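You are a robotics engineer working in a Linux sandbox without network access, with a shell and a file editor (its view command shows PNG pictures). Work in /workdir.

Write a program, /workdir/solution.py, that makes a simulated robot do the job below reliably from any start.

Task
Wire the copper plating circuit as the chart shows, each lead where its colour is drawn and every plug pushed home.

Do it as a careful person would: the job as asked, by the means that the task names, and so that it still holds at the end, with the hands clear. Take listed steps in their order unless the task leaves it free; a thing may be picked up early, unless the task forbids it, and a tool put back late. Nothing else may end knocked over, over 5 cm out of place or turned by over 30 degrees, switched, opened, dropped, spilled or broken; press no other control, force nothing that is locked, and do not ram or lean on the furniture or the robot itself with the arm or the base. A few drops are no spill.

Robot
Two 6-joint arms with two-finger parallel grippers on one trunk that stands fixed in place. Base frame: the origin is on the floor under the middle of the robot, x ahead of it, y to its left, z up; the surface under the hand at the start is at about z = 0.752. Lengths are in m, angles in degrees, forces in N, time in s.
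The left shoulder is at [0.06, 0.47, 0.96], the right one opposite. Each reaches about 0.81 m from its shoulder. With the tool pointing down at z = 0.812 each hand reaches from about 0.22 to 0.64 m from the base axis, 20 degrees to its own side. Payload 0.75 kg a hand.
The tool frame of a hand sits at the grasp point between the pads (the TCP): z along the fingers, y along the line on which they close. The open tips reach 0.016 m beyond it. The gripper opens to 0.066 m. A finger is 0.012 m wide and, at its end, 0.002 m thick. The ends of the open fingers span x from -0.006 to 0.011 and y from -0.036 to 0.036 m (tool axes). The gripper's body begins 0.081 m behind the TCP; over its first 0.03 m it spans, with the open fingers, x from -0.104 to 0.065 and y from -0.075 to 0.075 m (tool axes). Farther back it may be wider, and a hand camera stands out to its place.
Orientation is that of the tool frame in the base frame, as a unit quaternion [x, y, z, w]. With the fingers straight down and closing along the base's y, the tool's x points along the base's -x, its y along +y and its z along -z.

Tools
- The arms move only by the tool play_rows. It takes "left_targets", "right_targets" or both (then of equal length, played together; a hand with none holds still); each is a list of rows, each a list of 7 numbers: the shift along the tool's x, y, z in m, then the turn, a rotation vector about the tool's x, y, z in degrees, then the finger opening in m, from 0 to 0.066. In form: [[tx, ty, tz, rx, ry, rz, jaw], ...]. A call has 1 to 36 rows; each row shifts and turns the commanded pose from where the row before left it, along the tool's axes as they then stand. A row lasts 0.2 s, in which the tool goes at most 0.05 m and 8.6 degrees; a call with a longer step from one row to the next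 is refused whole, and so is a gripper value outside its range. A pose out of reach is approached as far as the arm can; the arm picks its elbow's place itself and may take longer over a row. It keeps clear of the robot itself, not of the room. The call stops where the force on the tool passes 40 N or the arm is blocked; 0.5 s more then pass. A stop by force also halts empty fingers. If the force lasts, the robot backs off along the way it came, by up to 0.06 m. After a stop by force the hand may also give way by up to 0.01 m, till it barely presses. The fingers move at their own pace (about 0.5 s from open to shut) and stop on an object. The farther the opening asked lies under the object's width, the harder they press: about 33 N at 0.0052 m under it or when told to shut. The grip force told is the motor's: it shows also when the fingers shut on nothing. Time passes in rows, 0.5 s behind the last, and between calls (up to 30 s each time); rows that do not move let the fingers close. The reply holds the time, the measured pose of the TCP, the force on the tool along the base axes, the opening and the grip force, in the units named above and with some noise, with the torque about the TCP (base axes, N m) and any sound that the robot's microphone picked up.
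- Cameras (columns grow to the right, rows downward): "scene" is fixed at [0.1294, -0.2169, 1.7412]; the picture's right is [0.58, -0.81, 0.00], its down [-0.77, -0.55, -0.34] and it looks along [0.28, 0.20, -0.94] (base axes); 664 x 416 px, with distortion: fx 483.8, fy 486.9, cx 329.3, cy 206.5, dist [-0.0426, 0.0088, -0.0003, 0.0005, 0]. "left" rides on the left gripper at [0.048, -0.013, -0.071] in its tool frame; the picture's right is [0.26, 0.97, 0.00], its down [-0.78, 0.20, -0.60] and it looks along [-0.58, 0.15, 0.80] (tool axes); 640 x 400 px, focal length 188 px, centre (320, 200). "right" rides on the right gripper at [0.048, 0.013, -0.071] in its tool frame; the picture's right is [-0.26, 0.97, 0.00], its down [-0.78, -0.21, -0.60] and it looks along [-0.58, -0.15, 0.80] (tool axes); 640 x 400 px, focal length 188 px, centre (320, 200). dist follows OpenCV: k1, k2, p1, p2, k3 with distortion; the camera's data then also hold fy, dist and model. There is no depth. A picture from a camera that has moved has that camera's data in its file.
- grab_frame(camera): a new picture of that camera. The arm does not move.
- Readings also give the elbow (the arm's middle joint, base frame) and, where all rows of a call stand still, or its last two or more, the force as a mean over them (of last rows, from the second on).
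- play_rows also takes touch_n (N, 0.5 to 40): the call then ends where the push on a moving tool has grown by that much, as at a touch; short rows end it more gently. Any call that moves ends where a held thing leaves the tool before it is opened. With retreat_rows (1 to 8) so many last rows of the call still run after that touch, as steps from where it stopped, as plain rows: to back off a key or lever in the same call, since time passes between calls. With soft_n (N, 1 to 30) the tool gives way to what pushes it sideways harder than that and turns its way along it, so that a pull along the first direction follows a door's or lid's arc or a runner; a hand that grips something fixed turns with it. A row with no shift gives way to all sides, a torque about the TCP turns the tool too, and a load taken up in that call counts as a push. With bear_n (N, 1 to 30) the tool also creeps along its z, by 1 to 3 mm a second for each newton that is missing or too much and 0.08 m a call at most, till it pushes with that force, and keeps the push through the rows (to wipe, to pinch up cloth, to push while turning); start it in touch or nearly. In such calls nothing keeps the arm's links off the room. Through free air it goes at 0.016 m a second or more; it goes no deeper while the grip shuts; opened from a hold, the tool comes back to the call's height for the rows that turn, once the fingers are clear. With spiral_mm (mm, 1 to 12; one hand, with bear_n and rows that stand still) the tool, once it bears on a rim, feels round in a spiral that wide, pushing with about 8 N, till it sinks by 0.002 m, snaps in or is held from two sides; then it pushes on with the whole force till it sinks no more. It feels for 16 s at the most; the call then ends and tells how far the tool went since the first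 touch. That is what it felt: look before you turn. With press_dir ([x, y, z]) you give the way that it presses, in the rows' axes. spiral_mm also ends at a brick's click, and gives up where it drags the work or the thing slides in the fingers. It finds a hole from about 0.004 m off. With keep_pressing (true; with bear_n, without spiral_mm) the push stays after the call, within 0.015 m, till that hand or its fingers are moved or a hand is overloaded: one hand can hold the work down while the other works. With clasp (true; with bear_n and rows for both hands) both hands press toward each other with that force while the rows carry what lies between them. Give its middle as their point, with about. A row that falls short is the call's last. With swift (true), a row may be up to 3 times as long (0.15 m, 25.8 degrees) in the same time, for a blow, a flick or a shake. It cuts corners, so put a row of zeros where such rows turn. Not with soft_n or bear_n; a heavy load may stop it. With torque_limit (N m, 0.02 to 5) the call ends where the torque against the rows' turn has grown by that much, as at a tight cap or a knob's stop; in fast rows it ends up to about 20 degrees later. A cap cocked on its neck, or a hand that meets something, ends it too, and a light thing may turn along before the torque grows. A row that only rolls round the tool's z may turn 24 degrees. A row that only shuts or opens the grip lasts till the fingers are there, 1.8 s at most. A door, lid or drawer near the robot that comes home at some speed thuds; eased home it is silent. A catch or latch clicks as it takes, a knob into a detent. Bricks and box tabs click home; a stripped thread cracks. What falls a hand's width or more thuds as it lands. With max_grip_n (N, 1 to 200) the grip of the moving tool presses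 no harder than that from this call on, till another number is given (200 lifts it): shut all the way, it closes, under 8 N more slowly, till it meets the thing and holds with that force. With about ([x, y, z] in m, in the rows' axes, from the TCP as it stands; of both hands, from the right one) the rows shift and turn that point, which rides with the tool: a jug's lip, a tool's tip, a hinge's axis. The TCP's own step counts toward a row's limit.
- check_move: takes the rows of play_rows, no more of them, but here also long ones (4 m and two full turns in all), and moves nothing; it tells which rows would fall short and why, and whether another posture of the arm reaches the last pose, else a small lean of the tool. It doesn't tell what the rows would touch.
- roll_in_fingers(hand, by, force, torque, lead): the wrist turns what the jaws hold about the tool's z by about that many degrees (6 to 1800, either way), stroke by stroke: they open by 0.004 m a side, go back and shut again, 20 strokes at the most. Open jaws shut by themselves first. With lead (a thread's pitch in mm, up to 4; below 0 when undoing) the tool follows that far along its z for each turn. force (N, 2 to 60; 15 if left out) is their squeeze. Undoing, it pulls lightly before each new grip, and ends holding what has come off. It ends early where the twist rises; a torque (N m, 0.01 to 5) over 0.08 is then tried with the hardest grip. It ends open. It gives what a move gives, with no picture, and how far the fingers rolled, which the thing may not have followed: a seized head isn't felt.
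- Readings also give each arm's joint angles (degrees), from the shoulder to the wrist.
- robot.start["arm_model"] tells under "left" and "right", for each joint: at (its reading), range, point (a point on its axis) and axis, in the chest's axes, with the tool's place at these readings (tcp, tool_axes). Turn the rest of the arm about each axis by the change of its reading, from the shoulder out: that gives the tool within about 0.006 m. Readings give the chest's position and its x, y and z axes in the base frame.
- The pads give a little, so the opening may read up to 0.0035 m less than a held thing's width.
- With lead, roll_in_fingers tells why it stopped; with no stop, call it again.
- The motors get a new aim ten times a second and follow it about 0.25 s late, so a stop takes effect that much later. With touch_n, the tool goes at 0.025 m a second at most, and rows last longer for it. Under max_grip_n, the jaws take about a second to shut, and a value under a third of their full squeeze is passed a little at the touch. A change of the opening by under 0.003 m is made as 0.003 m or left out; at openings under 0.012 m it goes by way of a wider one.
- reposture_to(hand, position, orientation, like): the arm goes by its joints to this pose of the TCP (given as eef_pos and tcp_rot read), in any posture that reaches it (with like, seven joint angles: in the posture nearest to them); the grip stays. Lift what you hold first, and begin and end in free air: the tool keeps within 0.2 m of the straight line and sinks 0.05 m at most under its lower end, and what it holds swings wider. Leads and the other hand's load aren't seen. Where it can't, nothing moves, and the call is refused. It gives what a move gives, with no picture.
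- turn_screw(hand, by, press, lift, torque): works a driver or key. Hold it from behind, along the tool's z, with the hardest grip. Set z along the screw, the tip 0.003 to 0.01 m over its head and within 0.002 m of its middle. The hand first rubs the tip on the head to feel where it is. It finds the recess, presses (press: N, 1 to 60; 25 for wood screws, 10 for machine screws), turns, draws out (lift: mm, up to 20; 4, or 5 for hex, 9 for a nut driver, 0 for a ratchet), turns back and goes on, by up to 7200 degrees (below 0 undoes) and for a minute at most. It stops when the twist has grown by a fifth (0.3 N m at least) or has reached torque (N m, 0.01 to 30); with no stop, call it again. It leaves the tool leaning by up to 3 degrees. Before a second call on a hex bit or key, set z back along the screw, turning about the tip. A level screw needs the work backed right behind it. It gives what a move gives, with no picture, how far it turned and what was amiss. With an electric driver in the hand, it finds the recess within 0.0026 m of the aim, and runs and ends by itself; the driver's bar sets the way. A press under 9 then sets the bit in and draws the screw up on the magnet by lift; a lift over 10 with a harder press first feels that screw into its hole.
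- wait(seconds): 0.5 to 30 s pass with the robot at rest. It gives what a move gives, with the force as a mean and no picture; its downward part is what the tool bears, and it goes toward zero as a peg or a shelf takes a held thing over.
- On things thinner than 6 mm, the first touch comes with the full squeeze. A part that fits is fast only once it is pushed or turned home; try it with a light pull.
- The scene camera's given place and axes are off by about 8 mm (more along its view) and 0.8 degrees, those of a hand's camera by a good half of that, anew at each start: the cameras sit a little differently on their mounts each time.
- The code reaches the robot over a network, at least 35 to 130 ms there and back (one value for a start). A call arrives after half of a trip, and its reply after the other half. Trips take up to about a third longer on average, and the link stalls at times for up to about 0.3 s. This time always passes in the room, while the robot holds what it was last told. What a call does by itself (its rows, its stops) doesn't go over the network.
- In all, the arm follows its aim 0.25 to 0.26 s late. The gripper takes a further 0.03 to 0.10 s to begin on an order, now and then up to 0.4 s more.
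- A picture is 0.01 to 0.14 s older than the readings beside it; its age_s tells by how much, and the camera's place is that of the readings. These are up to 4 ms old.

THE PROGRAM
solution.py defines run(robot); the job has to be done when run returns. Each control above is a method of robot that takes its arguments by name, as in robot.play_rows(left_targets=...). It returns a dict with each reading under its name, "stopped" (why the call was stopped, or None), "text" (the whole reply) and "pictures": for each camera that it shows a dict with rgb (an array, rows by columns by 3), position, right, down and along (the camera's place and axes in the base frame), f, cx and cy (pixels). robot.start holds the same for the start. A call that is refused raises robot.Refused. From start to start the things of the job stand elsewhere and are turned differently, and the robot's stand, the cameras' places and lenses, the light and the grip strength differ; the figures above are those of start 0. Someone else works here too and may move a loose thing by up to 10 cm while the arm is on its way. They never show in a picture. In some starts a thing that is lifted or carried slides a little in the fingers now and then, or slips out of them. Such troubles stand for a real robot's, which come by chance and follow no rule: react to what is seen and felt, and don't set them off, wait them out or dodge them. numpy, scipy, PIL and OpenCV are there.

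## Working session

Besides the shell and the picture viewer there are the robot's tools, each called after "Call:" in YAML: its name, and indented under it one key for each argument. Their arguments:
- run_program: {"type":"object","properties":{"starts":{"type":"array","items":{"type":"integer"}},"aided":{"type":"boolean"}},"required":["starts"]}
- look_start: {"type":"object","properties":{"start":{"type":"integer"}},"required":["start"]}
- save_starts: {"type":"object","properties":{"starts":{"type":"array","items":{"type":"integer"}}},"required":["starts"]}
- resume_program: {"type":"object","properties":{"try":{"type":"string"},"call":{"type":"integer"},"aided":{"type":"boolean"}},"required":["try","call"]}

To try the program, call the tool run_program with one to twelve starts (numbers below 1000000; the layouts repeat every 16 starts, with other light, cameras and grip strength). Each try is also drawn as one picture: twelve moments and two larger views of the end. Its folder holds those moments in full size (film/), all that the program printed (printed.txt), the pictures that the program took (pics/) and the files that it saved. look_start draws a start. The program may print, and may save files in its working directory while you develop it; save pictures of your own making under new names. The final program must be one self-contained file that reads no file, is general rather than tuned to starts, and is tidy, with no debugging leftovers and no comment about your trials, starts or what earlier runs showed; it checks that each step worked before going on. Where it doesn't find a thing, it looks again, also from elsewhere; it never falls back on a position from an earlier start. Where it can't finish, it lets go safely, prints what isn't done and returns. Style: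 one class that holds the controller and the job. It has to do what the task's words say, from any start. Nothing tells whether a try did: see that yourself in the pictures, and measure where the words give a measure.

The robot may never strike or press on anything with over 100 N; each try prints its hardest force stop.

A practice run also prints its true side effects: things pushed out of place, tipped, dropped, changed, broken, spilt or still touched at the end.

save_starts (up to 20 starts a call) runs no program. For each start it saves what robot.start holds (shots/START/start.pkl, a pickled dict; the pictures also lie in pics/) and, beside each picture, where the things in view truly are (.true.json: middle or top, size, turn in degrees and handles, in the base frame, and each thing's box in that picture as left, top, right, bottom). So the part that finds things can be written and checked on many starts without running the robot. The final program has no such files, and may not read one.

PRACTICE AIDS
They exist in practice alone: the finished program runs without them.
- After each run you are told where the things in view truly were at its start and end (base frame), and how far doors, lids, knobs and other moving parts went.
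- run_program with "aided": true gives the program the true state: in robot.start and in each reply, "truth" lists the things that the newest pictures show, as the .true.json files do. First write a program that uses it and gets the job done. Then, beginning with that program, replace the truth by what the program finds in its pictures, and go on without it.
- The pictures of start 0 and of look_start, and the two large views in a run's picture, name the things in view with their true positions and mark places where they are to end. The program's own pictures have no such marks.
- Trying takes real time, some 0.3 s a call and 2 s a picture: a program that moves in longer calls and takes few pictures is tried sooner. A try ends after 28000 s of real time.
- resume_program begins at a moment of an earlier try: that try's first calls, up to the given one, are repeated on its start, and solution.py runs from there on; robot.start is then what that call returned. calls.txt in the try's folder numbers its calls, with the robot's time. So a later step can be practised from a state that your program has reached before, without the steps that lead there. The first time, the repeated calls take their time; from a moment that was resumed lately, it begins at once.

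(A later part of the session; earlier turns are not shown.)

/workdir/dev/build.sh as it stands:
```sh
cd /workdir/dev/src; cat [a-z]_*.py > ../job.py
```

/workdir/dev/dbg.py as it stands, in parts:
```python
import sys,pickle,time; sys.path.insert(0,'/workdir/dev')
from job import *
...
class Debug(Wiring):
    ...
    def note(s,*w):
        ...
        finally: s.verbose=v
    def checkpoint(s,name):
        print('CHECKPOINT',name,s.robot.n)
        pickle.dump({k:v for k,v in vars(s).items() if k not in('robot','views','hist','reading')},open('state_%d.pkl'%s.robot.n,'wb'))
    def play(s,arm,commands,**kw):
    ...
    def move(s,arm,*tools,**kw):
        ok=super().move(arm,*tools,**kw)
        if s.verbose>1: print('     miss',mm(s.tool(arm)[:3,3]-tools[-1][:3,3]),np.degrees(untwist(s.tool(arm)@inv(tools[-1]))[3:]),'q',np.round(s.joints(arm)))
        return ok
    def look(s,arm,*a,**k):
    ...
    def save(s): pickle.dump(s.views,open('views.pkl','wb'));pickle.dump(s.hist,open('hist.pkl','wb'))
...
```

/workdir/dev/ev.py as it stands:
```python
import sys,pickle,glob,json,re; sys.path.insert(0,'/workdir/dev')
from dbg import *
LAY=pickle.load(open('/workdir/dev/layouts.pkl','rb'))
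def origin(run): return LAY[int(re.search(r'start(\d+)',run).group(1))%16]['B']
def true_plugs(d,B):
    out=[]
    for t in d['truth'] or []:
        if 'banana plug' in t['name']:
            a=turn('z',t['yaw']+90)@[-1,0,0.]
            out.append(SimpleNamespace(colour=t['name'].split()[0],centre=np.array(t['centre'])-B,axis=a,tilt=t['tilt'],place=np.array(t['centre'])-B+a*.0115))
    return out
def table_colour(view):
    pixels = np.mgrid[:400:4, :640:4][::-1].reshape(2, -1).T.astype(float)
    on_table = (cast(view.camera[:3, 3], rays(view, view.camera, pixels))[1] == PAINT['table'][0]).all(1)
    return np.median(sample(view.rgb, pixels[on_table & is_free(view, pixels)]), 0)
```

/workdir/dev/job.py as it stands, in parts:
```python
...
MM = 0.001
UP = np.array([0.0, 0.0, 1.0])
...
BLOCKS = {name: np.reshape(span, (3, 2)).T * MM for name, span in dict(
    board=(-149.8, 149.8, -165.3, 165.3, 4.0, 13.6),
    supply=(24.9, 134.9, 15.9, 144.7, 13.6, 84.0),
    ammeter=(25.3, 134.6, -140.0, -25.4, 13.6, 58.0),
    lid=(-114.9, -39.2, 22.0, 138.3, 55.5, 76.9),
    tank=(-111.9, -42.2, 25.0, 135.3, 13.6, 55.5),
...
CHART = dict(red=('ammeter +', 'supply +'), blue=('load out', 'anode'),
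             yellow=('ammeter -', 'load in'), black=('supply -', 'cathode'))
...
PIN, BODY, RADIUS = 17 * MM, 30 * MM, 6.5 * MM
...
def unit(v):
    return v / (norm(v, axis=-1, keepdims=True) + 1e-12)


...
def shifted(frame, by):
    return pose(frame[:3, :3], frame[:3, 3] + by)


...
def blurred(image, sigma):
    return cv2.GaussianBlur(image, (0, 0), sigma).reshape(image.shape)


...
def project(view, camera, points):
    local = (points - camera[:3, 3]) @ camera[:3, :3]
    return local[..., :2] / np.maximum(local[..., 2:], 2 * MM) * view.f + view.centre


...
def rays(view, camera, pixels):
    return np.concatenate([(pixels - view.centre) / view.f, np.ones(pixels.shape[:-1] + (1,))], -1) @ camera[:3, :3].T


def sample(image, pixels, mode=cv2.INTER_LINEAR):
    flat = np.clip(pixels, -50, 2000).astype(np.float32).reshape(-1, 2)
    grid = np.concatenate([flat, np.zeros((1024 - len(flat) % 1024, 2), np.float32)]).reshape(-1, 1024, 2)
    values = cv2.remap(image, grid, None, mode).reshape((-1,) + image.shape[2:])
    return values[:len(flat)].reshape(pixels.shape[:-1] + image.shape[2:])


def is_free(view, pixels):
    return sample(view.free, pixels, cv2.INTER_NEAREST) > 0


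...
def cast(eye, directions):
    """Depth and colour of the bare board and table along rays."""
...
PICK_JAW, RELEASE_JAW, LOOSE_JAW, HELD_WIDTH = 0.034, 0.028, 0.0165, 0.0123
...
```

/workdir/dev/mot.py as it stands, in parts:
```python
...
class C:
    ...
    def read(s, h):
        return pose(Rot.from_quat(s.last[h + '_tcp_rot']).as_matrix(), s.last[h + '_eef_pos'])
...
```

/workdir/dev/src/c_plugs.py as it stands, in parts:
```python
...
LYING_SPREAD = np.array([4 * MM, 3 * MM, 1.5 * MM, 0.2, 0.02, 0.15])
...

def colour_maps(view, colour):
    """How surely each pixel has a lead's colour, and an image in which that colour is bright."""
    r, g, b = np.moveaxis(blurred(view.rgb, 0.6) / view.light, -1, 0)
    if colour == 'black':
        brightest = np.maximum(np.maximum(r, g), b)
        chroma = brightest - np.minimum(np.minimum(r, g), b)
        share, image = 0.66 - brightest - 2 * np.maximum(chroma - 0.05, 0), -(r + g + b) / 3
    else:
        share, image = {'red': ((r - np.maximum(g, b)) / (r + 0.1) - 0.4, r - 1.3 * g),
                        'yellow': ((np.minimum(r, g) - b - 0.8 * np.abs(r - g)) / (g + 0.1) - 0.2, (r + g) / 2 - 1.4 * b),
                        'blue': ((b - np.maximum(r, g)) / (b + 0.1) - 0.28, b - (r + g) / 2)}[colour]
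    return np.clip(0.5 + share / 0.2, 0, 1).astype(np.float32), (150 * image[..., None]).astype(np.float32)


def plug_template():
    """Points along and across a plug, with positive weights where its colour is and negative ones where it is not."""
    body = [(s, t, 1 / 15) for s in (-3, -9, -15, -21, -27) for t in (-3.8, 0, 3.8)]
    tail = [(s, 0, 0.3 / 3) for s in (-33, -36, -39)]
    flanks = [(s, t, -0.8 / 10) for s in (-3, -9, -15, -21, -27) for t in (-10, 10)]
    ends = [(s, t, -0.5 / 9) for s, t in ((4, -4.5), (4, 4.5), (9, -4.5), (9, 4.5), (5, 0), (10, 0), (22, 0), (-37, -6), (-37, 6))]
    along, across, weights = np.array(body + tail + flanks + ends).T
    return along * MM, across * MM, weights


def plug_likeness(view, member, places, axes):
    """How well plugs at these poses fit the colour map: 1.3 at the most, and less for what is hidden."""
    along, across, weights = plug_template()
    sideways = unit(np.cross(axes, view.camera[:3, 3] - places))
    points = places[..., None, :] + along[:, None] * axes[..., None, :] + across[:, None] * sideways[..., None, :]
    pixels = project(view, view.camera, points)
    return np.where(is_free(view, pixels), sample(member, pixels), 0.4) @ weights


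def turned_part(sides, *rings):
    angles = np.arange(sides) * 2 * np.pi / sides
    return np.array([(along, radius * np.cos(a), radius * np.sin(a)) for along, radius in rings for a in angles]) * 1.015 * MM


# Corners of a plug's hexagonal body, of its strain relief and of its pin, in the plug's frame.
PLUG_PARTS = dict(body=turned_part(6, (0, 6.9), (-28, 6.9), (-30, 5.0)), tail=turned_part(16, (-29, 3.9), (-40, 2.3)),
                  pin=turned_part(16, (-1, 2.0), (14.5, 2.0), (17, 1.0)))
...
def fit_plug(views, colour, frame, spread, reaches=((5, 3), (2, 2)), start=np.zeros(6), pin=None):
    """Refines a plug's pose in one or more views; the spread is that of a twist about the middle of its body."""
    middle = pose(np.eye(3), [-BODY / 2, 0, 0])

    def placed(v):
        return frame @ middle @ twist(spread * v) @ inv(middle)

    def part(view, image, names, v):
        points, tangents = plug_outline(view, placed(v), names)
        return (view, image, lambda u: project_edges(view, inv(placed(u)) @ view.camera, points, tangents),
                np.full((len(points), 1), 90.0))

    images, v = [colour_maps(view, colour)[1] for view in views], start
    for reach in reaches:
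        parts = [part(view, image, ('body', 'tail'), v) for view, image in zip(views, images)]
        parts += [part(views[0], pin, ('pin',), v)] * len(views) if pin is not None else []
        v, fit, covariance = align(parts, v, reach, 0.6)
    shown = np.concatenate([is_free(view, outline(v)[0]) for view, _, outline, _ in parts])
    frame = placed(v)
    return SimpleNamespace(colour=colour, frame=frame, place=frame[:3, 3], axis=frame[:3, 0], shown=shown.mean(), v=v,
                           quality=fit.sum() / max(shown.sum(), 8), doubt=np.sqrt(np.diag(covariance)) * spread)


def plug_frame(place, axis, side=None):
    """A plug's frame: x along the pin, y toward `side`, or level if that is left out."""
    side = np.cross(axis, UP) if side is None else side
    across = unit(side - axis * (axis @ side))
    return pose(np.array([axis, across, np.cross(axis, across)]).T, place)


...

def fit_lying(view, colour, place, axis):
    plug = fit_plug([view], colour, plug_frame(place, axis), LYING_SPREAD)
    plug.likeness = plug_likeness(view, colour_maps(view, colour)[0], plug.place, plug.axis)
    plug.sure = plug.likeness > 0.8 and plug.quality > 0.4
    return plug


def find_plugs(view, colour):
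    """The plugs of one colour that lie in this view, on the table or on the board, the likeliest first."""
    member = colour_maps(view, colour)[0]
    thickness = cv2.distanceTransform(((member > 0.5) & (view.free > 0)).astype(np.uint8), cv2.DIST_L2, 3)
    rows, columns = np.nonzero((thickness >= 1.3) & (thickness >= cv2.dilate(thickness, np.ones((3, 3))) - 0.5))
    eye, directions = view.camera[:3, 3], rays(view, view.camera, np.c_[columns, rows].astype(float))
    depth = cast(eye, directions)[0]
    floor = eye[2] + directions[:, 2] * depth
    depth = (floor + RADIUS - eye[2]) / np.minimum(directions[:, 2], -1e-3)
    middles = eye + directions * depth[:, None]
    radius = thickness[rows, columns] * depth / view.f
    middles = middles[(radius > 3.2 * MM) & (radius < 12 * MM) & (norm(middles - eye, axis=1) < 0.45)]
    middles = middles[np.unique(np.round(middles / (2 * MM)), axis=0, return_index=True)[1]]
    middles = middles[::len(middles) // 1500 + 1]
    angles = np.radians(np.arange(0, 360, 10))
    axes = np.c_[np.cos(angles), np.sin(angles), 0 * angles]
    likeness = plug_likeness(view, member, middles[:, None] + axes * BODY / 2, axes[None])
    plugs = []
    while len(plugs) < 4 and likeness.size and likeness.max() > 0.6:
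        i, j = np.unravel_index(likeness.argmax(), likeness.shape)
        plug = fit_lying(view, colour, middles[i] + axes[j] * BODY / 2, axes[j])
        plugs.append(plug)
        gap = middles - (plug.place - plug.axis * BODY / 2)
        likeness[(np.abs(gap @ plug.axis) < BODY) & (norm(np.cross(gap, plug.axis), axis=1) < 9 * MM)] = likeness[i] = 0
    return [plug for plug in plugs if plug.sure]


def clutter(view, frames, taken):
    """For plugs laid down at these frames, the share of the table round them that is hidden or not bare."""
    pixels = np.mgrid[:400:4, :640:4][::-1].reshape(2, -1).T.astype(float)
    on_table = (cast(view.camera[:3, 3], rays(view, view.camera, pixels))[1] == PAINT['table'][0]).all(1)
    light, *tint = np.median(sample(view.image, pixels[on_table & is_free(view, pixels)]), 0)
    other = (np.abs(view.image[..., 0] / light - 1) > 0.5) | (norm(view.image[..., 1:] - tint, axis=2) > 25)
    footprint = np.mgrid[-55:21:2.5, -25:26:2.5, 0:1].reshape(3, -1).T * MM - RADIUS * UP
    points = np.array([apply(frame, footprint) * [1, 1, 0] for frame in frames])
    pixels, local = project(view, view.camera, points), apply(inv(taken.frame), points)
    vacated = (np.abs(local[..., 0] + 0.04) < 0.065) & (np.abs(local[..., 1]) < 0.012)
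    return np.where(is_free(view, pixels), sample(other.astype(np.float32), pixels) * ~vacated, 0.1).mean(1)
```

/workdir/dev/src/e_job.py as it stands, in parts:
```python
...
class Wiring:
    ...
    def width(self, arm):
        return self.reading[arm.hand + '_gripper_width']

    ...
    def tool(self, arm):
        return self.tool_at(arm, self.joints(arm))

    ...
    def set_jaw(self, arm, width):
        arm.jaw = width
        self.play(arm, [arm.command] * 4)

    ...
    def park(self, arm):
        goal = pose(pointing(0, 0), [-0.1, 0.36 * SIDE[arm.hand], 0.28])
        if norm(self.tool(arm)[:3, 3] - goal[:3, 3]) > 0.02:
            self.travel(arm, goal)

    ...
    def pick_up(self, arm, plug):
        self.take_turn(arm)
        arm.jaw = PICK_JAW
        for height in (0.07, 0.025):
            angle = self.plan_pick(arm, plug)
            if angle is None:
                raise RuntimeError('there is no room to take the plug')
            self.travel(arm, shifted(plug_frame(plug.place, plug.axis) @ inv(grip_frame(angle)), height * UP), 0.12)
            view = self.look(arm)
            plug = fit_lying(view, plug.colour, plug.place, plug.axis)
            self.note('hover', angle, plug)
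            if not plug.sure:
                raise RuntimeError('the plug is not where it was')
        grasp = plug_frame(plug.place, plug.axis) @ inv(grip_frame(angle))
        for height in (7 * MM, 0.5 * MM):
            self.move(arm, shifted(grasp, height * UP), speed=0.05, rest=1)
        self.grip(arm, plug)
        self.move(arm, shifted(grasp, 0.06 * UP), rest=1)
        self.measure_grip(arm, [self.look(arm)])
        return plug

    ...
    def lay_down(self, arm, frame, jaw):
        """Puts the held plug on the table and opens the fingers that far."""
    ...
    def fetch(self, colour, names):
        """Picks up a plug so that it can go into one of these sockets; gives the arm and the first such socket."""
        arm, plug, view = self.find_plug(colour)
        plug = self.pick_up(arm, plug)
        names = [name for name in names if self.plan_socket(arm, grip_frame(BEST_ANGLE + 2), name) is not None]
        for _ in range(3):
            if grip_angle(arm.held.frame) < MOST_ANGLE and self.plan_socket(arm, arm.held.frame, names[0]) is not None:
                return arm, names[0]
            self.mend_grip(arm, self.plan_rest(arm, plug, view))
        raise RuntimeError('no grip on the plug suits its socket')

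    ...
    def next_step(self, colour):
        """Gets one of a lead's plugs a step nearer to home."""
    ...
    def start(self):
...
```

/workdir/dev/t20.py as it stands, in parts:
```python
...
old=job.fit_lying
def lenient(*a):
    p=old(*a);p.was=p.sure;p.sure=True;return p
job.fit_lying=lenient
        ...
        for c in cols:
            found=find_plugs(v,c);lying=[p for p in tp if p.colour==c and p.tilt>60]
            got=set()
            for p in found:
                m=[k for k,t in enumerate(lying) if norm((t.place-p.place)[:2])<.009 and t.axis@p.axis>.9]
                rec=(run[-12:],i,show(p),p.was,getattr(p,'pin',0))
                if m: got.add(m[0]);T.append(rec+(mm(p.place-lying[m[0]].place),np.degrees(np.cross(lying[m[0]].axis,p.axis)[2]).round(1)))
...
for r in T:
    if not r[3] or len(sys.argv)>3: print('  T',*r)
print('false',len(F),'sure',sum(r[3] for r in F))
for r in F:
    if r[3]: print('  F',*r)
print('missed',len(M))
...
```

View /workdir/view/a.png

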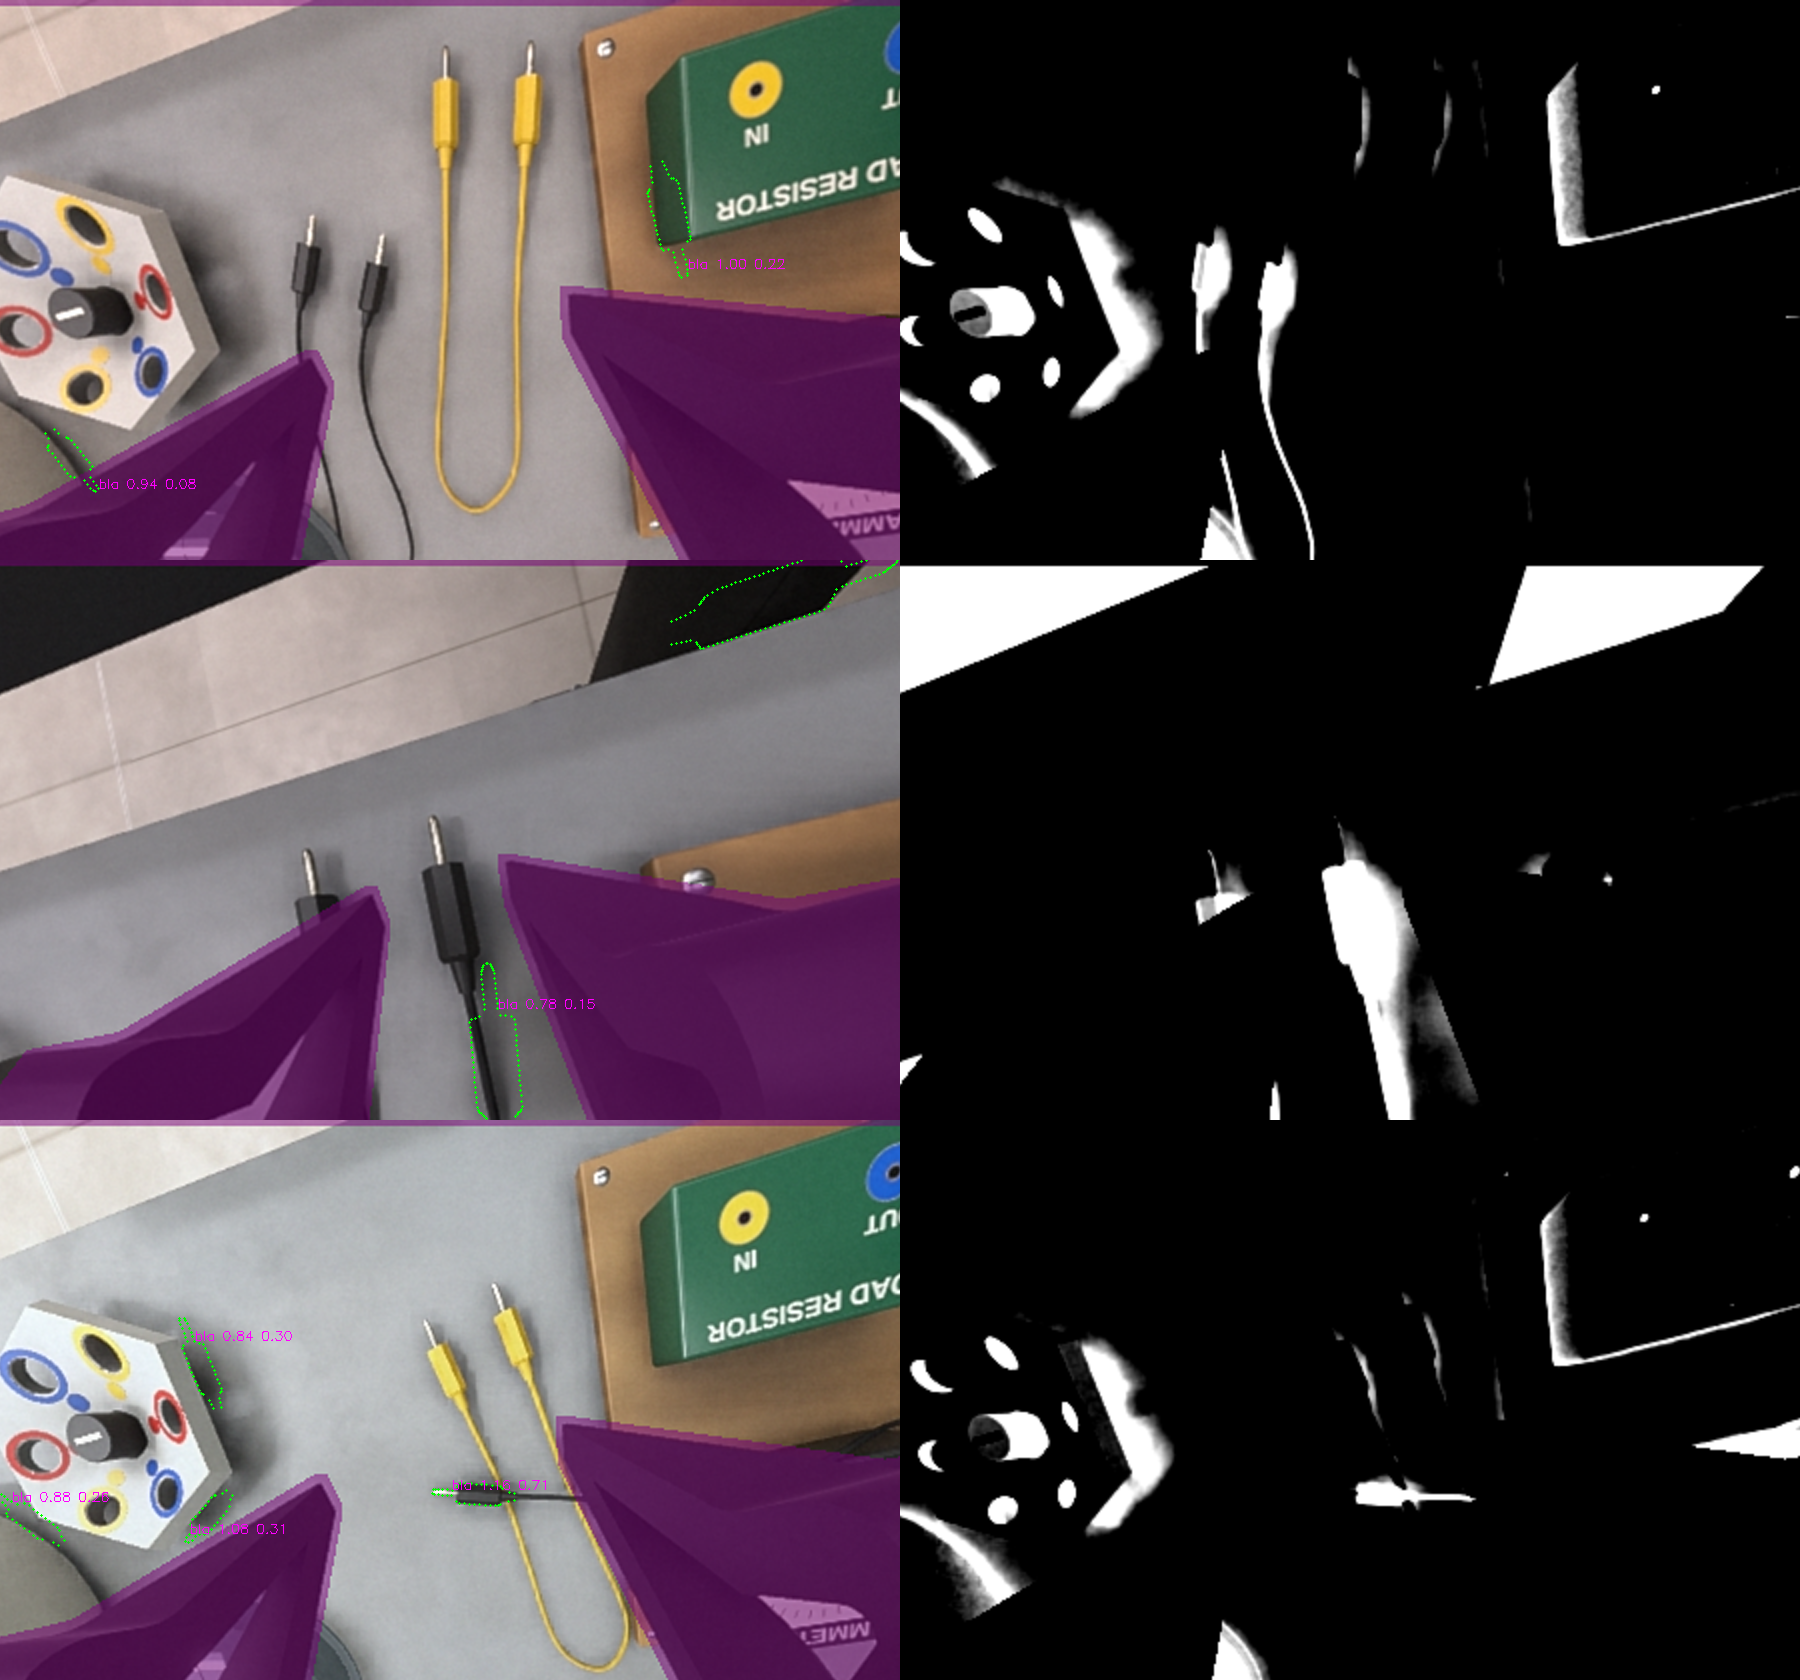

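```bash
cd /workdir/dev; cp src/c_plugs.py c_old2.py; python3 - <<'EOF'
s=open('src/c_plugs.py').read()
old=s[s.index('def colour_maps'):s.index('def turned_part')]
new='''def colour_maps(view, colour):
    """Where a lead's colour is, a map that steps by one or more at its rim, and an image in which it is bright."""
    r, g, b = np.moveaxis(blurred(view.rgb, 0.6) / np.float32(view.light), -1, 0)
    if colour == 'black':
        brightest, darkest = np.maximum(np.maximum(r, g), b), np.minimum(np.minimum(r, g), b)
        darkness = -np.log(brightest + 0.05)
        return (brightest < 0.64) & (brightest - darkest < 0.09), darkness / 0.35, 110 * darkness[..., None]
    share, image = {'red': ((r - np.maximum(g, b)) / (r + 0.1) - 0.4, r - 1.3 * g),
                    'yellow': ((np.minimum(r, g) - b - 0.8 * np.abs(r - g)) / (g + 0.1) - 0.2, (r + g) / 2 - 1.4 * b),
                    'blue': ((b - np.maximum(r, g)) / (b + 0.1) - 0.28, b - (r + g) / 2)}[colour]
    return share > 0, np.clip(0.5 + share / 0.2, 0, 1), 150 * image[..., None]


# Pairs of points, along and across a plug, that lie just inside and just outside of its flanks, shoulders and tail.
PLUG_STEPS = np.array([[(s, side * t), (beyond, side * u)] for side in (-1, 1) for s, t, beyond, u in (
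    *((s, 4.8, s, 8.6) for s in (-3, -10, -17, -24)), (-2, 4.6, 2.5, 4.6), (-2, 3.5, 3, 3.5), (-26, 4.8, -33, 6),
    (-35, 0, -35, 5.5), (-41, 0, -41, 5))]) * MM


def plug_pixels(view, places, axes, points):
    """Where points that are given along and across plugs appear, when the plugs are seen from the side."""
    sideways = unit(np.cross(axes, view.camera[:3, 3] - places))
    return project(view, view.camera, places[..., None, :] + points[:, :1] * axes[..., None, :]
                   + points[:, 1:] * sideways[..., None, :])


def plug_likeness(view, rim, places, axes):
    """How much of their outline plugs at these poses show: 1 at the most, and less for what is hidden."""
    inner, outer = (plug_pixels(view, places, axes, PLUG_STEPS[:, i]) for i in (0, 1))
    steps = np.clip(sample(rim, inner) - sample(rim, outer), -0.5, 1)
    return np.where(is_free(view, inner) & is_free(view, outer), steps, 0.3).mean(-1)


def pin_gleam(view, plug):
    """By how much the pin is brighter than what lies beside it."""
    points = np.mgrid[3:14.1:1, -4.2:4.3:0.7].reshape(2, -1).T * MM
    strip = np.log(sample(view.rgb, plug_pixels(view, plug.place, plug.axis, points)).mean(-1) + 8).reshape(12, 13).mean(0)
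    return max(strip[i] - max(strip[:i].min(), strip[i + 1:].min()) for i in range(3, 10))


'''
s=s.replace(old,new)
s=s.replace("images, v = [colour_maps(view, colour)[1] for view in views], start","images, v = [colour_maps(view, colour)[2] for view in views], start")
old=s[s.index('def fit_lying'):s.index('def clutter')]
new='''def fit_lying(view, colour, place, axis):
    plug = fit_plug([view], colour, plug_frame(place, axis), LYING_SPREAD)
    plug.likeness, plug.pin = plug_likeness(view, colour_maps(view, colour)[1], plug.place, plug.axis), pin_gleam(view, plug)
    plug.sure = plug.likeness > 0.6 and plug.quality > 0.35 and plug.pin > 0.08
    return plug


def find_plugs(view, colour):
    """The plugs of one colour that lie in this view, on the table or on the board, the likeliest first."""
    member, rim, _ = colour_maps(view, colour)
    thickness = cv2.distanceTransform((member & (view.free > 0)).astype(np.uint8), cv2.DIST_L2, 3)
    rows, columns = np.nonzero((thickness >= 1.3) & (thickness < 25))
    eye, directions = view.camera[:3, 3], rays(view, view.camera, np.c_[columns, rows].astype(float))
    floor = eye[2] + directions[:, 2] * cast(eye, directions)[0]
    depth = (floor + RADIUS - eye[2]) / np.minimum(directions[:, 2], -1e-3)
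    middles, radius = eye + directions * depth[:, None], thickness[rows, columns] * depth / view.f
    level = np.abs(floor[:, None] - [0, *(block[1, 2] for block in BLOCKS.values())]).min(1) < 0.1 * MM
    middles = middles[level & (radius > 3 * MM) & (radius < 14 * MM) & (norm(middles - eye, axis=1) < 0.42)
                      & (np.abs(middles[:, :2] - [-0.04, 0]) < [0.22, 0.47]).all(1)]
    middles = middles[np.unique(np.round(middles / (1.5 * MM)), axis=0, return_index=True)[1]]
    angles = np.radians(np.arange(0, 360, 10))
    axes = np.c_[np.cos(angles), np.sin(angles), 0 * angles]
    likeness = np.array([plug_likeness(view, rim, middles + axis * BODY / 2, axis) for axis in axes]).T
    plugs = []
    while len(plugs) < 7 and likeness.size and likeness.max() > 0.45:
        i, j = np.unravel_index(likeness.argmax(), likeness.shape)
        plug = fit_lying(view, colour, middles[i] + axes[j] * BODY / 2, axes[j])
        plugs.append(plug)
        gap = middles - middles[i]
        near = (np.abs(gap @ axes[j]) < BODY * 0.6) & (norm(np.cross(gap, axes[j]), axis=1) < 9 * MM)
        likeness[near[:, None] & (plug.sure | (axes @ axes[j] > 0))] = 0
    return [plug for plug in plugs if plug.sure]


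'''
s=s.replace(old,new)
open('src/c_plugs.py','w').write(s)
s=open('t20.py').read()
s=s.replace("if norm((t.place-p.place)[:2])<.009 and t.axis@p.axis>.9]","if norm((t.centre-p.place+p.axis*.0115)[:2])<.009 and t.axis@p.axis>(.9 if t.tilt==90 else -2)]")
s=s.replace("getattr(p,'pin',0))","round(float(p.pin),2),(float(p.likeness),p.quality,float(p.pin)))").replace("print('  T',*r)","print('  T',*r[:5],*r[6:])").replace("print('  F',*r)","print('  F',*r[:5])")
s=s.replace("p.was=p.sure;p.sure=True;return p","p.was=p.sure;ALL.append(p);return p").replace("def lenient","ALL=[]\ndef lenient").replace("found=find_plugs(v,c);","ALL.clear();find_plugs(v,c);found=list(ALL);")
open('t20.py','w').write(s)
EOF
sh build.sh; time python3 t20.py '011*' black; cat > t22.py <<'EOF'
import pickle,numpy as np,cv2
T,F,M=pickle.load(open('/tmp/tfm.pkl','rb'))
im=np.full((620,1260,3),255,np.uint8)
for L,c in((F,(0,0,255)),(T,(0,150,0))):
    for r in L:
        l,q,p=r[5];cv2.circle(im,(int(l*600),int(600-q*600)),3,c,-1);cv2.circle(im,(630+int(l*600),int(500-p*500)),3,c,-1)
for k in range(11):
    for o in (0,630): cv2.putText(im,'%.1f'%(k/10),(o+k*60-10,615),0,.4,(0,0,0))
    cv2.putText(im,'%.1f'%(k/10),(0,600-k*60),0,.4,(0,0,0));cv2.putText(im,'%.1f'%(k/10),(630,500-k*50),0,.4,(0,0,0))
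cv2.imwrite('../view/a.png',im)
EOF
python3 t22.py
```

```text
true 91 sure 79
  T 011_start100 2 black [ -37.1 -313.9    6.6] yaw -19.7 pitch 0.0 q 0.54 sh 1.00 like 0.68 False -0.0 [ 1.9  6.8 -0.4] 0.3
  T 011_start101 2 black [ -87.8 -329.5    6.7] yaw -29.4 pitch 0.0 q 0.52 sh 1.00 like 0.70 False -0.01 [ 2.8  6.1 -0.3] -1.4
  T 011_start101 15 black [  -6.2 -247.9    6.6] yaw -118.3 pitch -0.0 q 0.41 sh 0.58 like 0.57 False -0.0 [10.7 25.5 -1.4] 20.9
  T 011_start101 15 black [ -21.6 -278.2    6.4] yaw 65.3 pitch -0.0 q 0.41 sh 0.50 like 0.55 False -0.0 [-4.6 -4.8 -1.6] -17.4
  T 011_start102 0 black [  -1.3 -310.2    6.5] yaw -21.0 pitch 0.1 q 0.48 sh 1.00 like 0.71 False -0.01 [ 2.2  6.4 -0.5] -1.0
  T 011_start104 2 black [ -39.  -318.9    6.6] yaw -15.7 pitch -0.0 q 0.23 sh 1.00 like 0.66 False -0.01 [-4.5  9.1 -0.4] -9.7
  T 011_start107 14 black [ -69.1 -248.2    6.6] yaw 35.7 pitch 0.1 q 0.50 sh 0.73 like 0.73 False 0.0 [ 4.2  1.2 -0.4] 1.7
  T 011_start108 0 black [ -60.3 -353.5    6.5] yaw -32.7 pitch 0.1 q 0.46 sh 1.00 like 0.63 False -0.03 [ 7.4  3.5 -0.5] -4.7
  T 011_start108 2 black [ -66.5 -350.     6.6] yaw -31.0 pitch 0.5 q 0.51 sh 1.00 like 0.77 False -0.01 [ 1.2  7.1 -0.4] -3.0
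  T 011_start108 3 black [ -45.  -308.8    6.5] yaw -40.0 pitch -0.0 q 0.20 sh 1.00 like 0.59 False 0.0 [ 2.7  9.3 -0.5] -11.9
  T 011_start109 3 black [-117.9 -214.9    6.3] yaw -12.3 pitch 0.0 q 0.29 sh 1.00 like 0.63 False -0.01 [ 0.7  8.6 -0.7] -7.3
  T 011_start109 14 black [ -76.9 -272.8    6.6] yaw 49.8 pitch -0.0 q 0.79 sh 0.70 like 0.69 False 0.0 [-1.5 -0.5 -0.4] -0.2
false 538 sure 6
  F 011_start100 13 black [ 120.8 -103.2   64.4] yaw -92.2 pitch 0.2 q 0.53 sh 1.00 like 0.73 True 0.72
  F 011_start105 10 black [ -52.4 -289.8    6.5] yaw 71.7 pitch -0.0 q 0.35 sh 1.00 like 0.68 True 0.5
  F 011_start105 13 black [ 123.6 -137.    64.6] yaw 101.6 pitch 0.1 q 0.37 sh 1.00 like 0.81 True 0.37
  F 011_start106 16 black [ 119.6 -100.6   64.5] yaw -86.9 pitch 0.5 q 0.56 sh 1.00 like 0.68 True 0.29
  F 011_start108 0 black [ -20.6 -377.2    6.5] yaw 153.6 pitch 0.1 q 0.46 sh 0.81 like 0.70 True 0.36
  F 011_start108 2 black [ -21.  -377.3    6.4] yaw 153.8 pitch 0.1 q 0.42 sh 0.88 like 0.67 True 0.38
missed 2
  M 011_start106 16 black [ -60.6 -246.1    7. ] 87 [234. 150.]
  M 011_start109 16 black [ -75.5 -272.3    7. ] 90 [212. 145.]
real	0m27.895s
user	0m27.910s
sys	0m0.136s
```

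View /workdir/view/a.png

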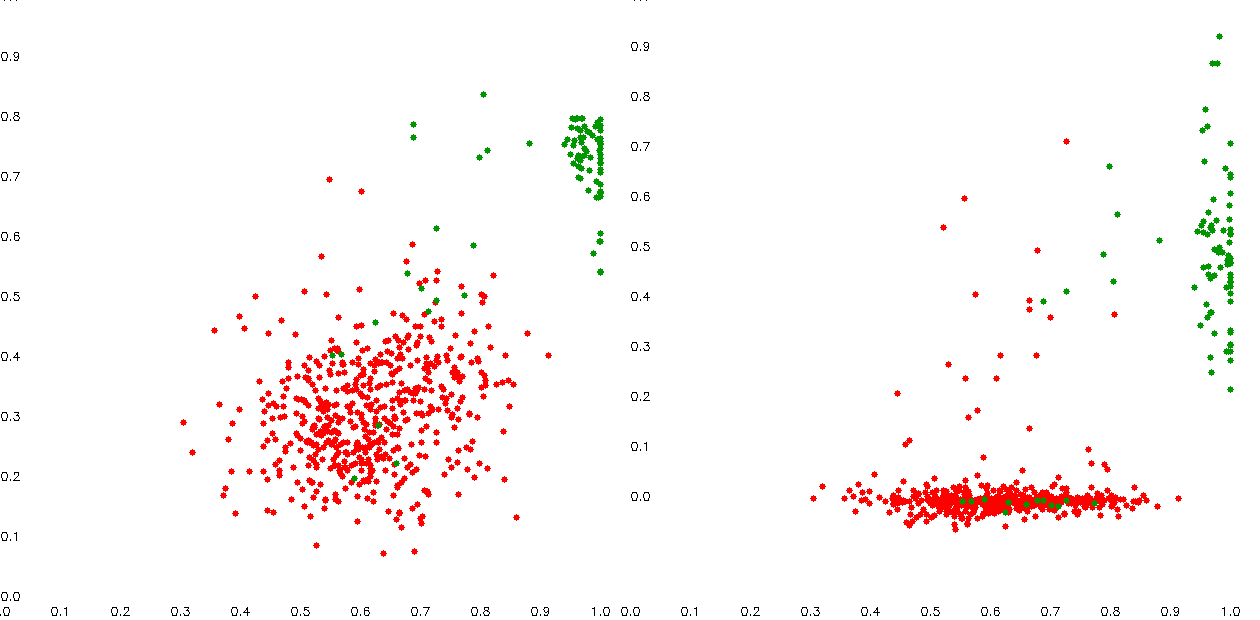

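```bash
cd /workdir/dev; sed -i 's/plug.sure = plug.likeness > 0.6 and plug.quality > 0.35 and plug.pin > 0.08/plug.sure = plug.likeness + plug.quality > 1.3 and (plug.pin > 0.1 or colour != '"'black'"')/' src/c_plugs.py; sh build.sh; time python3 t20.py '011*,010*,009*' red,blue,yellow | cut -c1-170 | head -60; python3 t22.py
```

```text
true 239 sure 224
  T /010_start12 6 blue [-149.6  275.7    6.4] yaw 6.4 pitch -0.0 q 0.54 sh 0.50 like 0.64 False 0.97 [-1.7 -0.7 -0.6] 0.4
  T 011_start104 3 yellow [-167.5 -233.9    7.2] yaw -18.5 pitch -0.1 q 0.66 sh 0.43 like 0.61 False 0.0 [-0.5 -0.2  0.2] -0.5
  T 011_start105 10 yellow [ -61.  -210.1    6.4] yaw 9.6 pitch -0.0 q 0.60 sh 1.00 like 0.68 False 0.47 [-1.6  3.1 -3.6] -5.4
  T 011_start105 10 yellow [ -57.7 -195.2    6.3] yaw 9.7 pitch 0.0 q 0.49 sh 0.82 like 0.62 False 0.81 [-1.2  3.  -0.7] -0.3
  T 011_start105 11 yellow [ -57.1 -194.     6.5] yaw 9.0 pitch 0.0 q 0.43 sh 0.90 like 0.52 False 0.0 [-0.5  4.2 -0.5] -1.0
  T 011_start105 11 yellow [ -56.  -209.     6.7] yaw 14.1 pitch 0.2 q 0.51 sh 1.00 like 0.58 False 0.01 [ 3.3  4.2 -3.3] -0.9
  T 011_start105 13 yellow [ -56.6 -197.3    6.6] yaw 9.5 pitch -0.0 q 0.51 sh 1.00 like 0.60 False 0.89 [-0.1  0.9 -0.4] -0.5
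  T 011_start105 13 yellow [ -59.3 -212.7    6.6] yaw 2.7 pitch -0.1 q 0.63 sh 1.00 like 0.61 False 0.46 [ 0.1  0.6 -3.4] -12.2
  T 011_start107 3 yellow [ -13.5 -212.7    6.8] yaw 7.8 pitch -0.0 q 0.67 sh 0.60 like 0.52 False 0.56 [ 0.7 -1.2 -0.2] 0.8
  T 011_start107 14 yellow [ -27.3 -167.7   20.1] yaw -7.6 pitch -0.2 q 0.52 sh 1.00 like 0.67 False 0.8 [-0.3 -0.9  0.1] 3.4
  T 011_start107 14 yellow [ -18.2 -175.5    6.6] yaw -0.1 pitch 0.0 q 0.38 sh 1.00 like 0.53 False 0.71 [ 0.1 -1.5 -0.4] -0.1
  T 011_start107 14 yellow [ -28.  -158.4    6.4] yaw -41.3 pitch 0.1 q 0.24 sh 1.00 like 0.43 False -0.0 [ -0.9   8.4 -13.6] -28.9
  T 011_start107 16 yellow [ -24.4 -175.4    6.6] yaw -2.1 pitch -0.0 q 0.28 sh 1.00 like 0.59 False 0.19 [-6.1 -1.4 -0.4] -2.1
  T 011_start109 13 yellow [ -12.7 -196.6    6.5] yaw -31.4 pitch 0.0 q 0.48 sh 0.87 like 0.63 False 0.73 [-0.8 -1.3 -0.5] 0.6
  T 011_start109 14 yellow [ -12.7 -196.7    6.4] yaw -31.1 pitch -0.1 q 0.49 sh 1.00 like 0.66 False 0.8 [-0.9 -1.3 -0.6] 0.9
false 252 sure 0
missed 1
  M 011_start107 16 yellow [ -27.1 -166.8   20. ] 83 [275. 168.]
real	0m19.688s
user	0m19.558s
sys	0m0.260s
```

View /workdir/view/a.png

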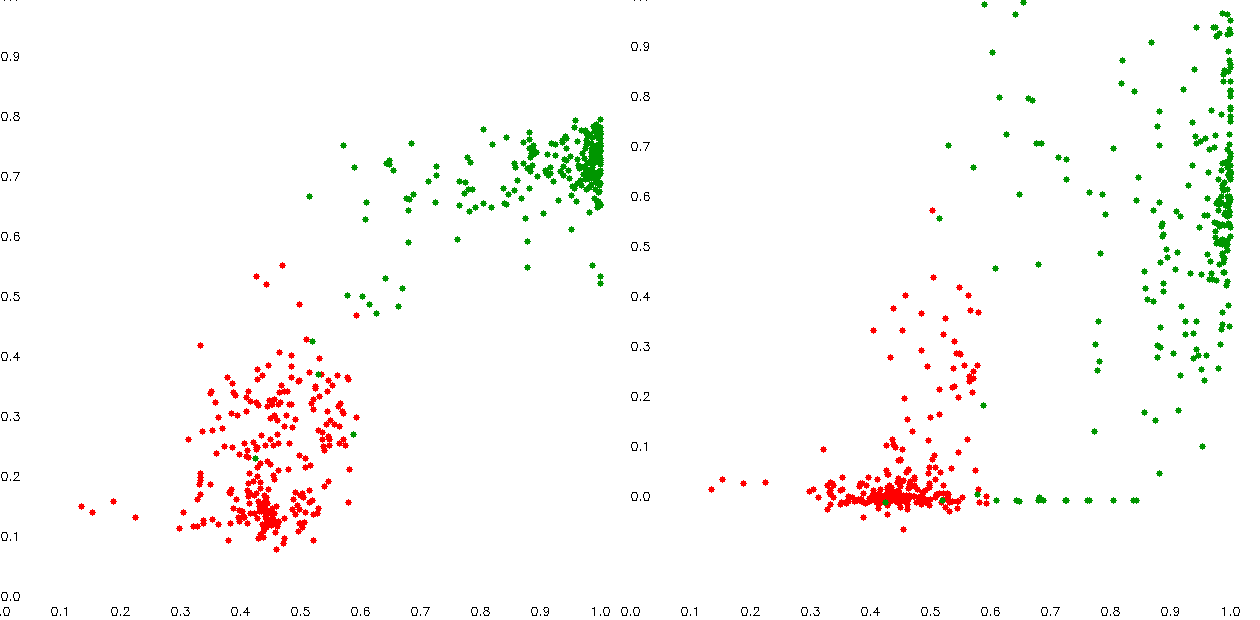

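```bash
cd /workdir/dev; python3 - <<'EOF'
s=open('src/c_plugs.py').read()
s=s.replace("plug.sure = plug.likeness + plug.quality > 1.3 and (plug.pin > 0.1 or colour != 'black')","plug.sure = plug.likeness + plug.quality + 0.2 * (plug.pin > 0.1) > (1.5 if colour == 'black' else 1.3)")
open('src/c_plugs.py','w').write(s)
s=open('src/e_job.py').read()
s=s.replace("""            view = self.look(arm)
            plug = fit_lying(view, plug.colour, plug.place, plug.axis)
            self.note('hover', angle, plug)
            if not plug.sure:
                raise RuntimeError('the plug is not where it was')
""","""            view = self.look(arm)
            seen = [fit_lying(view, plug.colour, plug.place, plug.axis), *find_plugs(view, plug.colour)]
            self.note('hover', angle, *seen)
            seen = [other for other in seen if other.sure and norm(other.place - plug.place) < 0.02]
            if not seen:
                raise RuntimeError('the plug is not where it was')
            plug = max(seen, key=lambda other: other.likeness + other.quality - 20 * norm(other.place - plug.place))
""")
s=s.replace("""        for _ in range(3):
            if grip_angle""","""        if not names:
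            raise RuntimeError('the arm that took the plug reaches none of its sockets')
        for _ in range(3):
            if grip_angle""")
s+='''

    def recover(self):
        """Frees the hands after a trouble: a plug that is still held goes back onto the table."""
        for arm in self.arms:
            if arm.held and abs(self.width(arm) - HELD_WIDTH) < MM:
                self.move(arm, shifted(self.tool(arm), 0.04 * UP), speed=0.05)
                self.lay_down(arm, plug_frame(arm.source.place, arm.source.axis), PICK_JAW)
            arm.held = None
            if arm.jaw < PICK_JAW:
                self.set_jaw(arm, PICK_JAW)
            if self.tool(arm)[2, 3] < 0.15:
                self.move(arm, shifted(self.tool(arm), 0.05 * UP), speed=0.08)

    def wire(self):
        self.start()
        for colour in CHART:
            for _ in range(7):
                if set(CHART[colour]) <= self.home:
                    break
                try:
                    self.next_step(colour)
                except (RuntimeError, self.robot.Refused) as trouble:
                    print(f'{colour} lead: {trouble}')
                    self.recover()
        for arm in self.arms:
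            self.park(arm)
'''
s=s.replace("        plug = self.pick_up(arm, plug)\n","        plug = arm.source = self.pick_up(arm, plug)\n")
open('src/e_job.py','w').write(s)
s=open('dbg.py').read()
s=s.replace("    def checkpoint(s,name):","""    def next_step(s,colour):
        s.checkpoint(colour);return super().next_step(colour)
    def checkpoint(s,name):""")
s+='''
def harness(robot,resume=None,go=None):
    import traceback,builtins
    out=sys.stdout;sys.stdout=open('log.txt','w');c=Debug(robot);t=time.time()
    try:
        if resume:
            vars(c).update(pickle.load(open(glob.glob('/workdir/runs/%s/state_%d.pkl'%resume)[0],'rb')));c.robot.n=resume[1];c.start=lambda:None
        (go or Debug.wire)(c)
    except Exception: print(traceback.format_exc());out.write(traceback.format_exc()[-400:])
    finally:
        vars(c).pop('start',None);c.save();sys.stdout.close();sys.stdout=out
        L=open('log.txt').read().split('\\n')
        print('home %d, calls %d, clock %.0f, real %.0f'%(len(c.home),c.robot.n,c.reading['clock'],time.time()-t),[l[:70] for l in L if ' lead: ' in l][:5])
'''
s=s.replace("import sys,pickle,time;","import sys,pickle,time,glob;").replace("'hist','reading')","'hist','reading','start')")
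open('dbg.py','w').write(s)
EOF
sh build.sh; cat > head_full.py <<'EOF'
import sys
sys.path.insert(0, '/workdir/dev')
from dbg import *
def run(robot):
    harness(robot)
EOF
cp head_full.py ../solution.py
```

```text
(no output)
```

Call:
run_program:
  starts: [112,101]
  aided: true

```text
start 112: the program ran to its end; ended at 309 s after 251 calls; force stops 1, the hardest at 41 N; side effects: pl blue plug b is still touched; picture: runs/012_start112/film.png
truly, at the start (base frame, m): red test lead middle [0.518, 0.172, 0.742]; red banana plug middle [0.385, 0.221, 0.747], turned -108.0 degrees; red banana plug middle [0.371, 0.179, 0.747], turned -108.0 degrees; yellow test lead middle [0.406, -0.293, 0.743]; yellow banana plug middle [0.265, -0.257, 0.747], turned -96.0 degrees; yellow banana plug middle [0.261, -0.3, 0.747], turned -96.0 degrees; blue test lead middle [0.387, 0.249, 0.742]; blue banana plug middle [0.298, 0.222, 0.747], turned -126.0 degrees; blue banana plug middle [0.272, 0.187, 0.747], turned -126.0 degrees; black test lead middle [0.563, -0.408, 0.742]; black banana plug middle [0.427, -0.37, 0.747], turned -106.0 degrees; black banana plug middle [0.415, -0.412, 0.747], turned -106.0 degrees; wiring chart middle [0.696, -0.11, 0.873], turned -90.0 degrees; centrifuge rotor middle [0.335, -0.525, 0.761], turned -90.0 degrees; centrifuge lid middle [0.555, -0.525, 0.777], turned -90.0 degrees
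truly, at the end (base frame, m): red test lead middle [0.539, -0.024, 0.83]; red banana plug middle [0.416, -0.006, 0.778], turned -70.0 degrees; red banana plug middle [0.465, -0.102, 0.81], turned -125.0 degrees; yellow test lead middle [0.406, -0.293, 0.743]; yellow banana plug middle [0.265, -0.257, 0.747], turned -96.0 degrees; yellow banana plug middle [0.261, -0.3, 0.747], turned -96.0 degrees; blue test lead middle [0.364, 0.049, 0.79]; blue banana plug middle [0.295, 0.211, 0.747], turned 148.0 degrees; blue banana plug middle [0.325, -0.101, 0.804], turned -121.0 degrees; black test lead middle [0.563, -0.408, 0.742]; black banana plug middle [0.427, -0.37, 0.747], turned -106.0 degrees; black banana plug middle [0.415, -0.412, 0.747], turned -106.0 degrees; centrifuge rotor middle [0.335, -0.525, 0.761], turned -90.0 degrees; centrifuge lid middle [0.555, -0.525, 0.777], turned -90.0 degrees; wiring chart middle [0.696, -0.11, 0.873], turned -90.0 degrees; bench centrifuge middle [0.445, -0.725, 0.796], turned -90.0 degrees
s,**kw)
         ~~~~~~~~~~~~^^^^^^^^^^^^^^^^^^^
  File "/workdir/dev/job.py", line 696, in play
    raise RuntimeError(f'the {arm.hand} arm was stopped: {self.reading["stopped"] or "out of reach"}')
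RuntimeError: the left arm was stopped: stopped in row 5 (left hand): the force on the tool passed its limit at 41 N (the readings are from after the stop); the commanded pose is now the measured one
home 1, calls 251, clock 309, real 556 ['red lead: the plug is no longer in supply +', 'red lead: the plug is not where it was', 'red lead: the plug is not where it was', 'red lead: the plug is not where it was', 'red lead: the plug is not where it was']

start 101: the program ran to its end; ended at 272 s after 251 calls; force stops 1, the hardest at 42 N; side effects: pl blue plug b is still touched; picture: runs/012_start101/film.png
truly, at the start (base frame, m): red test lead middle [0.48, 0.239, 0.743]; red banana plug middle [0.335, 0.242, 0.747], turned -83.0 degrees; red banana plug middle [0.341, 0.2, 0.747], turned -78.0 degrees; yellow test lead middle [0.427, -0.249, 0.743]; yellow banana plug middle [0.292, -0.195, 0.747], turned -103.0 degrees; yellow banana plug middle [0.282, -0.237, 0.747], turned -103.0 degrees; blue test lead middle [0.46, 0.329, 0.743]; blue banana plug middle [0.31, 0.347, 0.747], turned -97.0 degrees; blue banana plug middle [0.326, 0.3, 0.747], turned -80.0 degrees; black test lead middle [0.485, -0.354, 0.742]; black banana plug middle [0.359, -0.302, 0.747], turned -118.0 degrees; black banana plug middle [0.338, -0.341, 0.747], turned -118.0 degrees; centrifuge rotor middle [0.335, -0.475, 0.761], turned -90.0 degrees
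truly, at the end (base frame, m): red test lead middle [0.544, 0.004, 0.818]; red banana plug middle [0.465, 0.052, 0.836], turned -89.0 degrees; red banana plug middle [0.465, -0.052, 0.81], turned -114.0 degrees; yellow test lead middle [0.427, -0.249, 0.743]; yellow banana plug middle [0.292, -0.195, 0.747], turned -103.0 degrees; yellow banana plug middle [0.282, -0.237, 0.747], turned -103.0 degrees; blue test lead middle [0.38, 0.094, 0.785]; blue banana plug middle [0.324, 0.315, 0.747], turned -166.0 degrees; blue banana plug middle [0.325, -0.051, 0.805], turned -111.0 degrees; black test lead middle [0.485, -0.354, 0.742]; black banana plug middle [0.359, -0.302, 0.747], turned -118.0 degrees; black banana plug middle [0.338, -0.341, 0.747], turned -118.0 degrees; centrifuge rotor middle [0.335, -0.475, 0.761], turned -90.0 degrees; centrifuge lid middle [0.555, -0.475, 0.777], turned -90.0 degrees; bench centrifuge middle [0.445, -0.675, 0.796], turned -90.0 degrees; wiring chart middle [0.767, -0.021, 0.873], turned -92.0 degrees
s,**kw)
         ~~~~~~~~~~~~^^^^^^^^^^^^^^^^^^^
  File "/workdir/dev/job.py", line 696, in play
    raise RuntimeError(f'the {arm.hand} arm was stopped: {self.reading["stopped"] or "out of reach"}')
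RuntimeError: the left arm was stopped: stopped in row 5 (left hand): the force on the tool passed its limit at 42 N (the readings are from after the stop); the commanded pose is now the measured one
home 2, calls 251, clock 272, real 511 ['blue lead: the left arm was stopped: out of reach']
```

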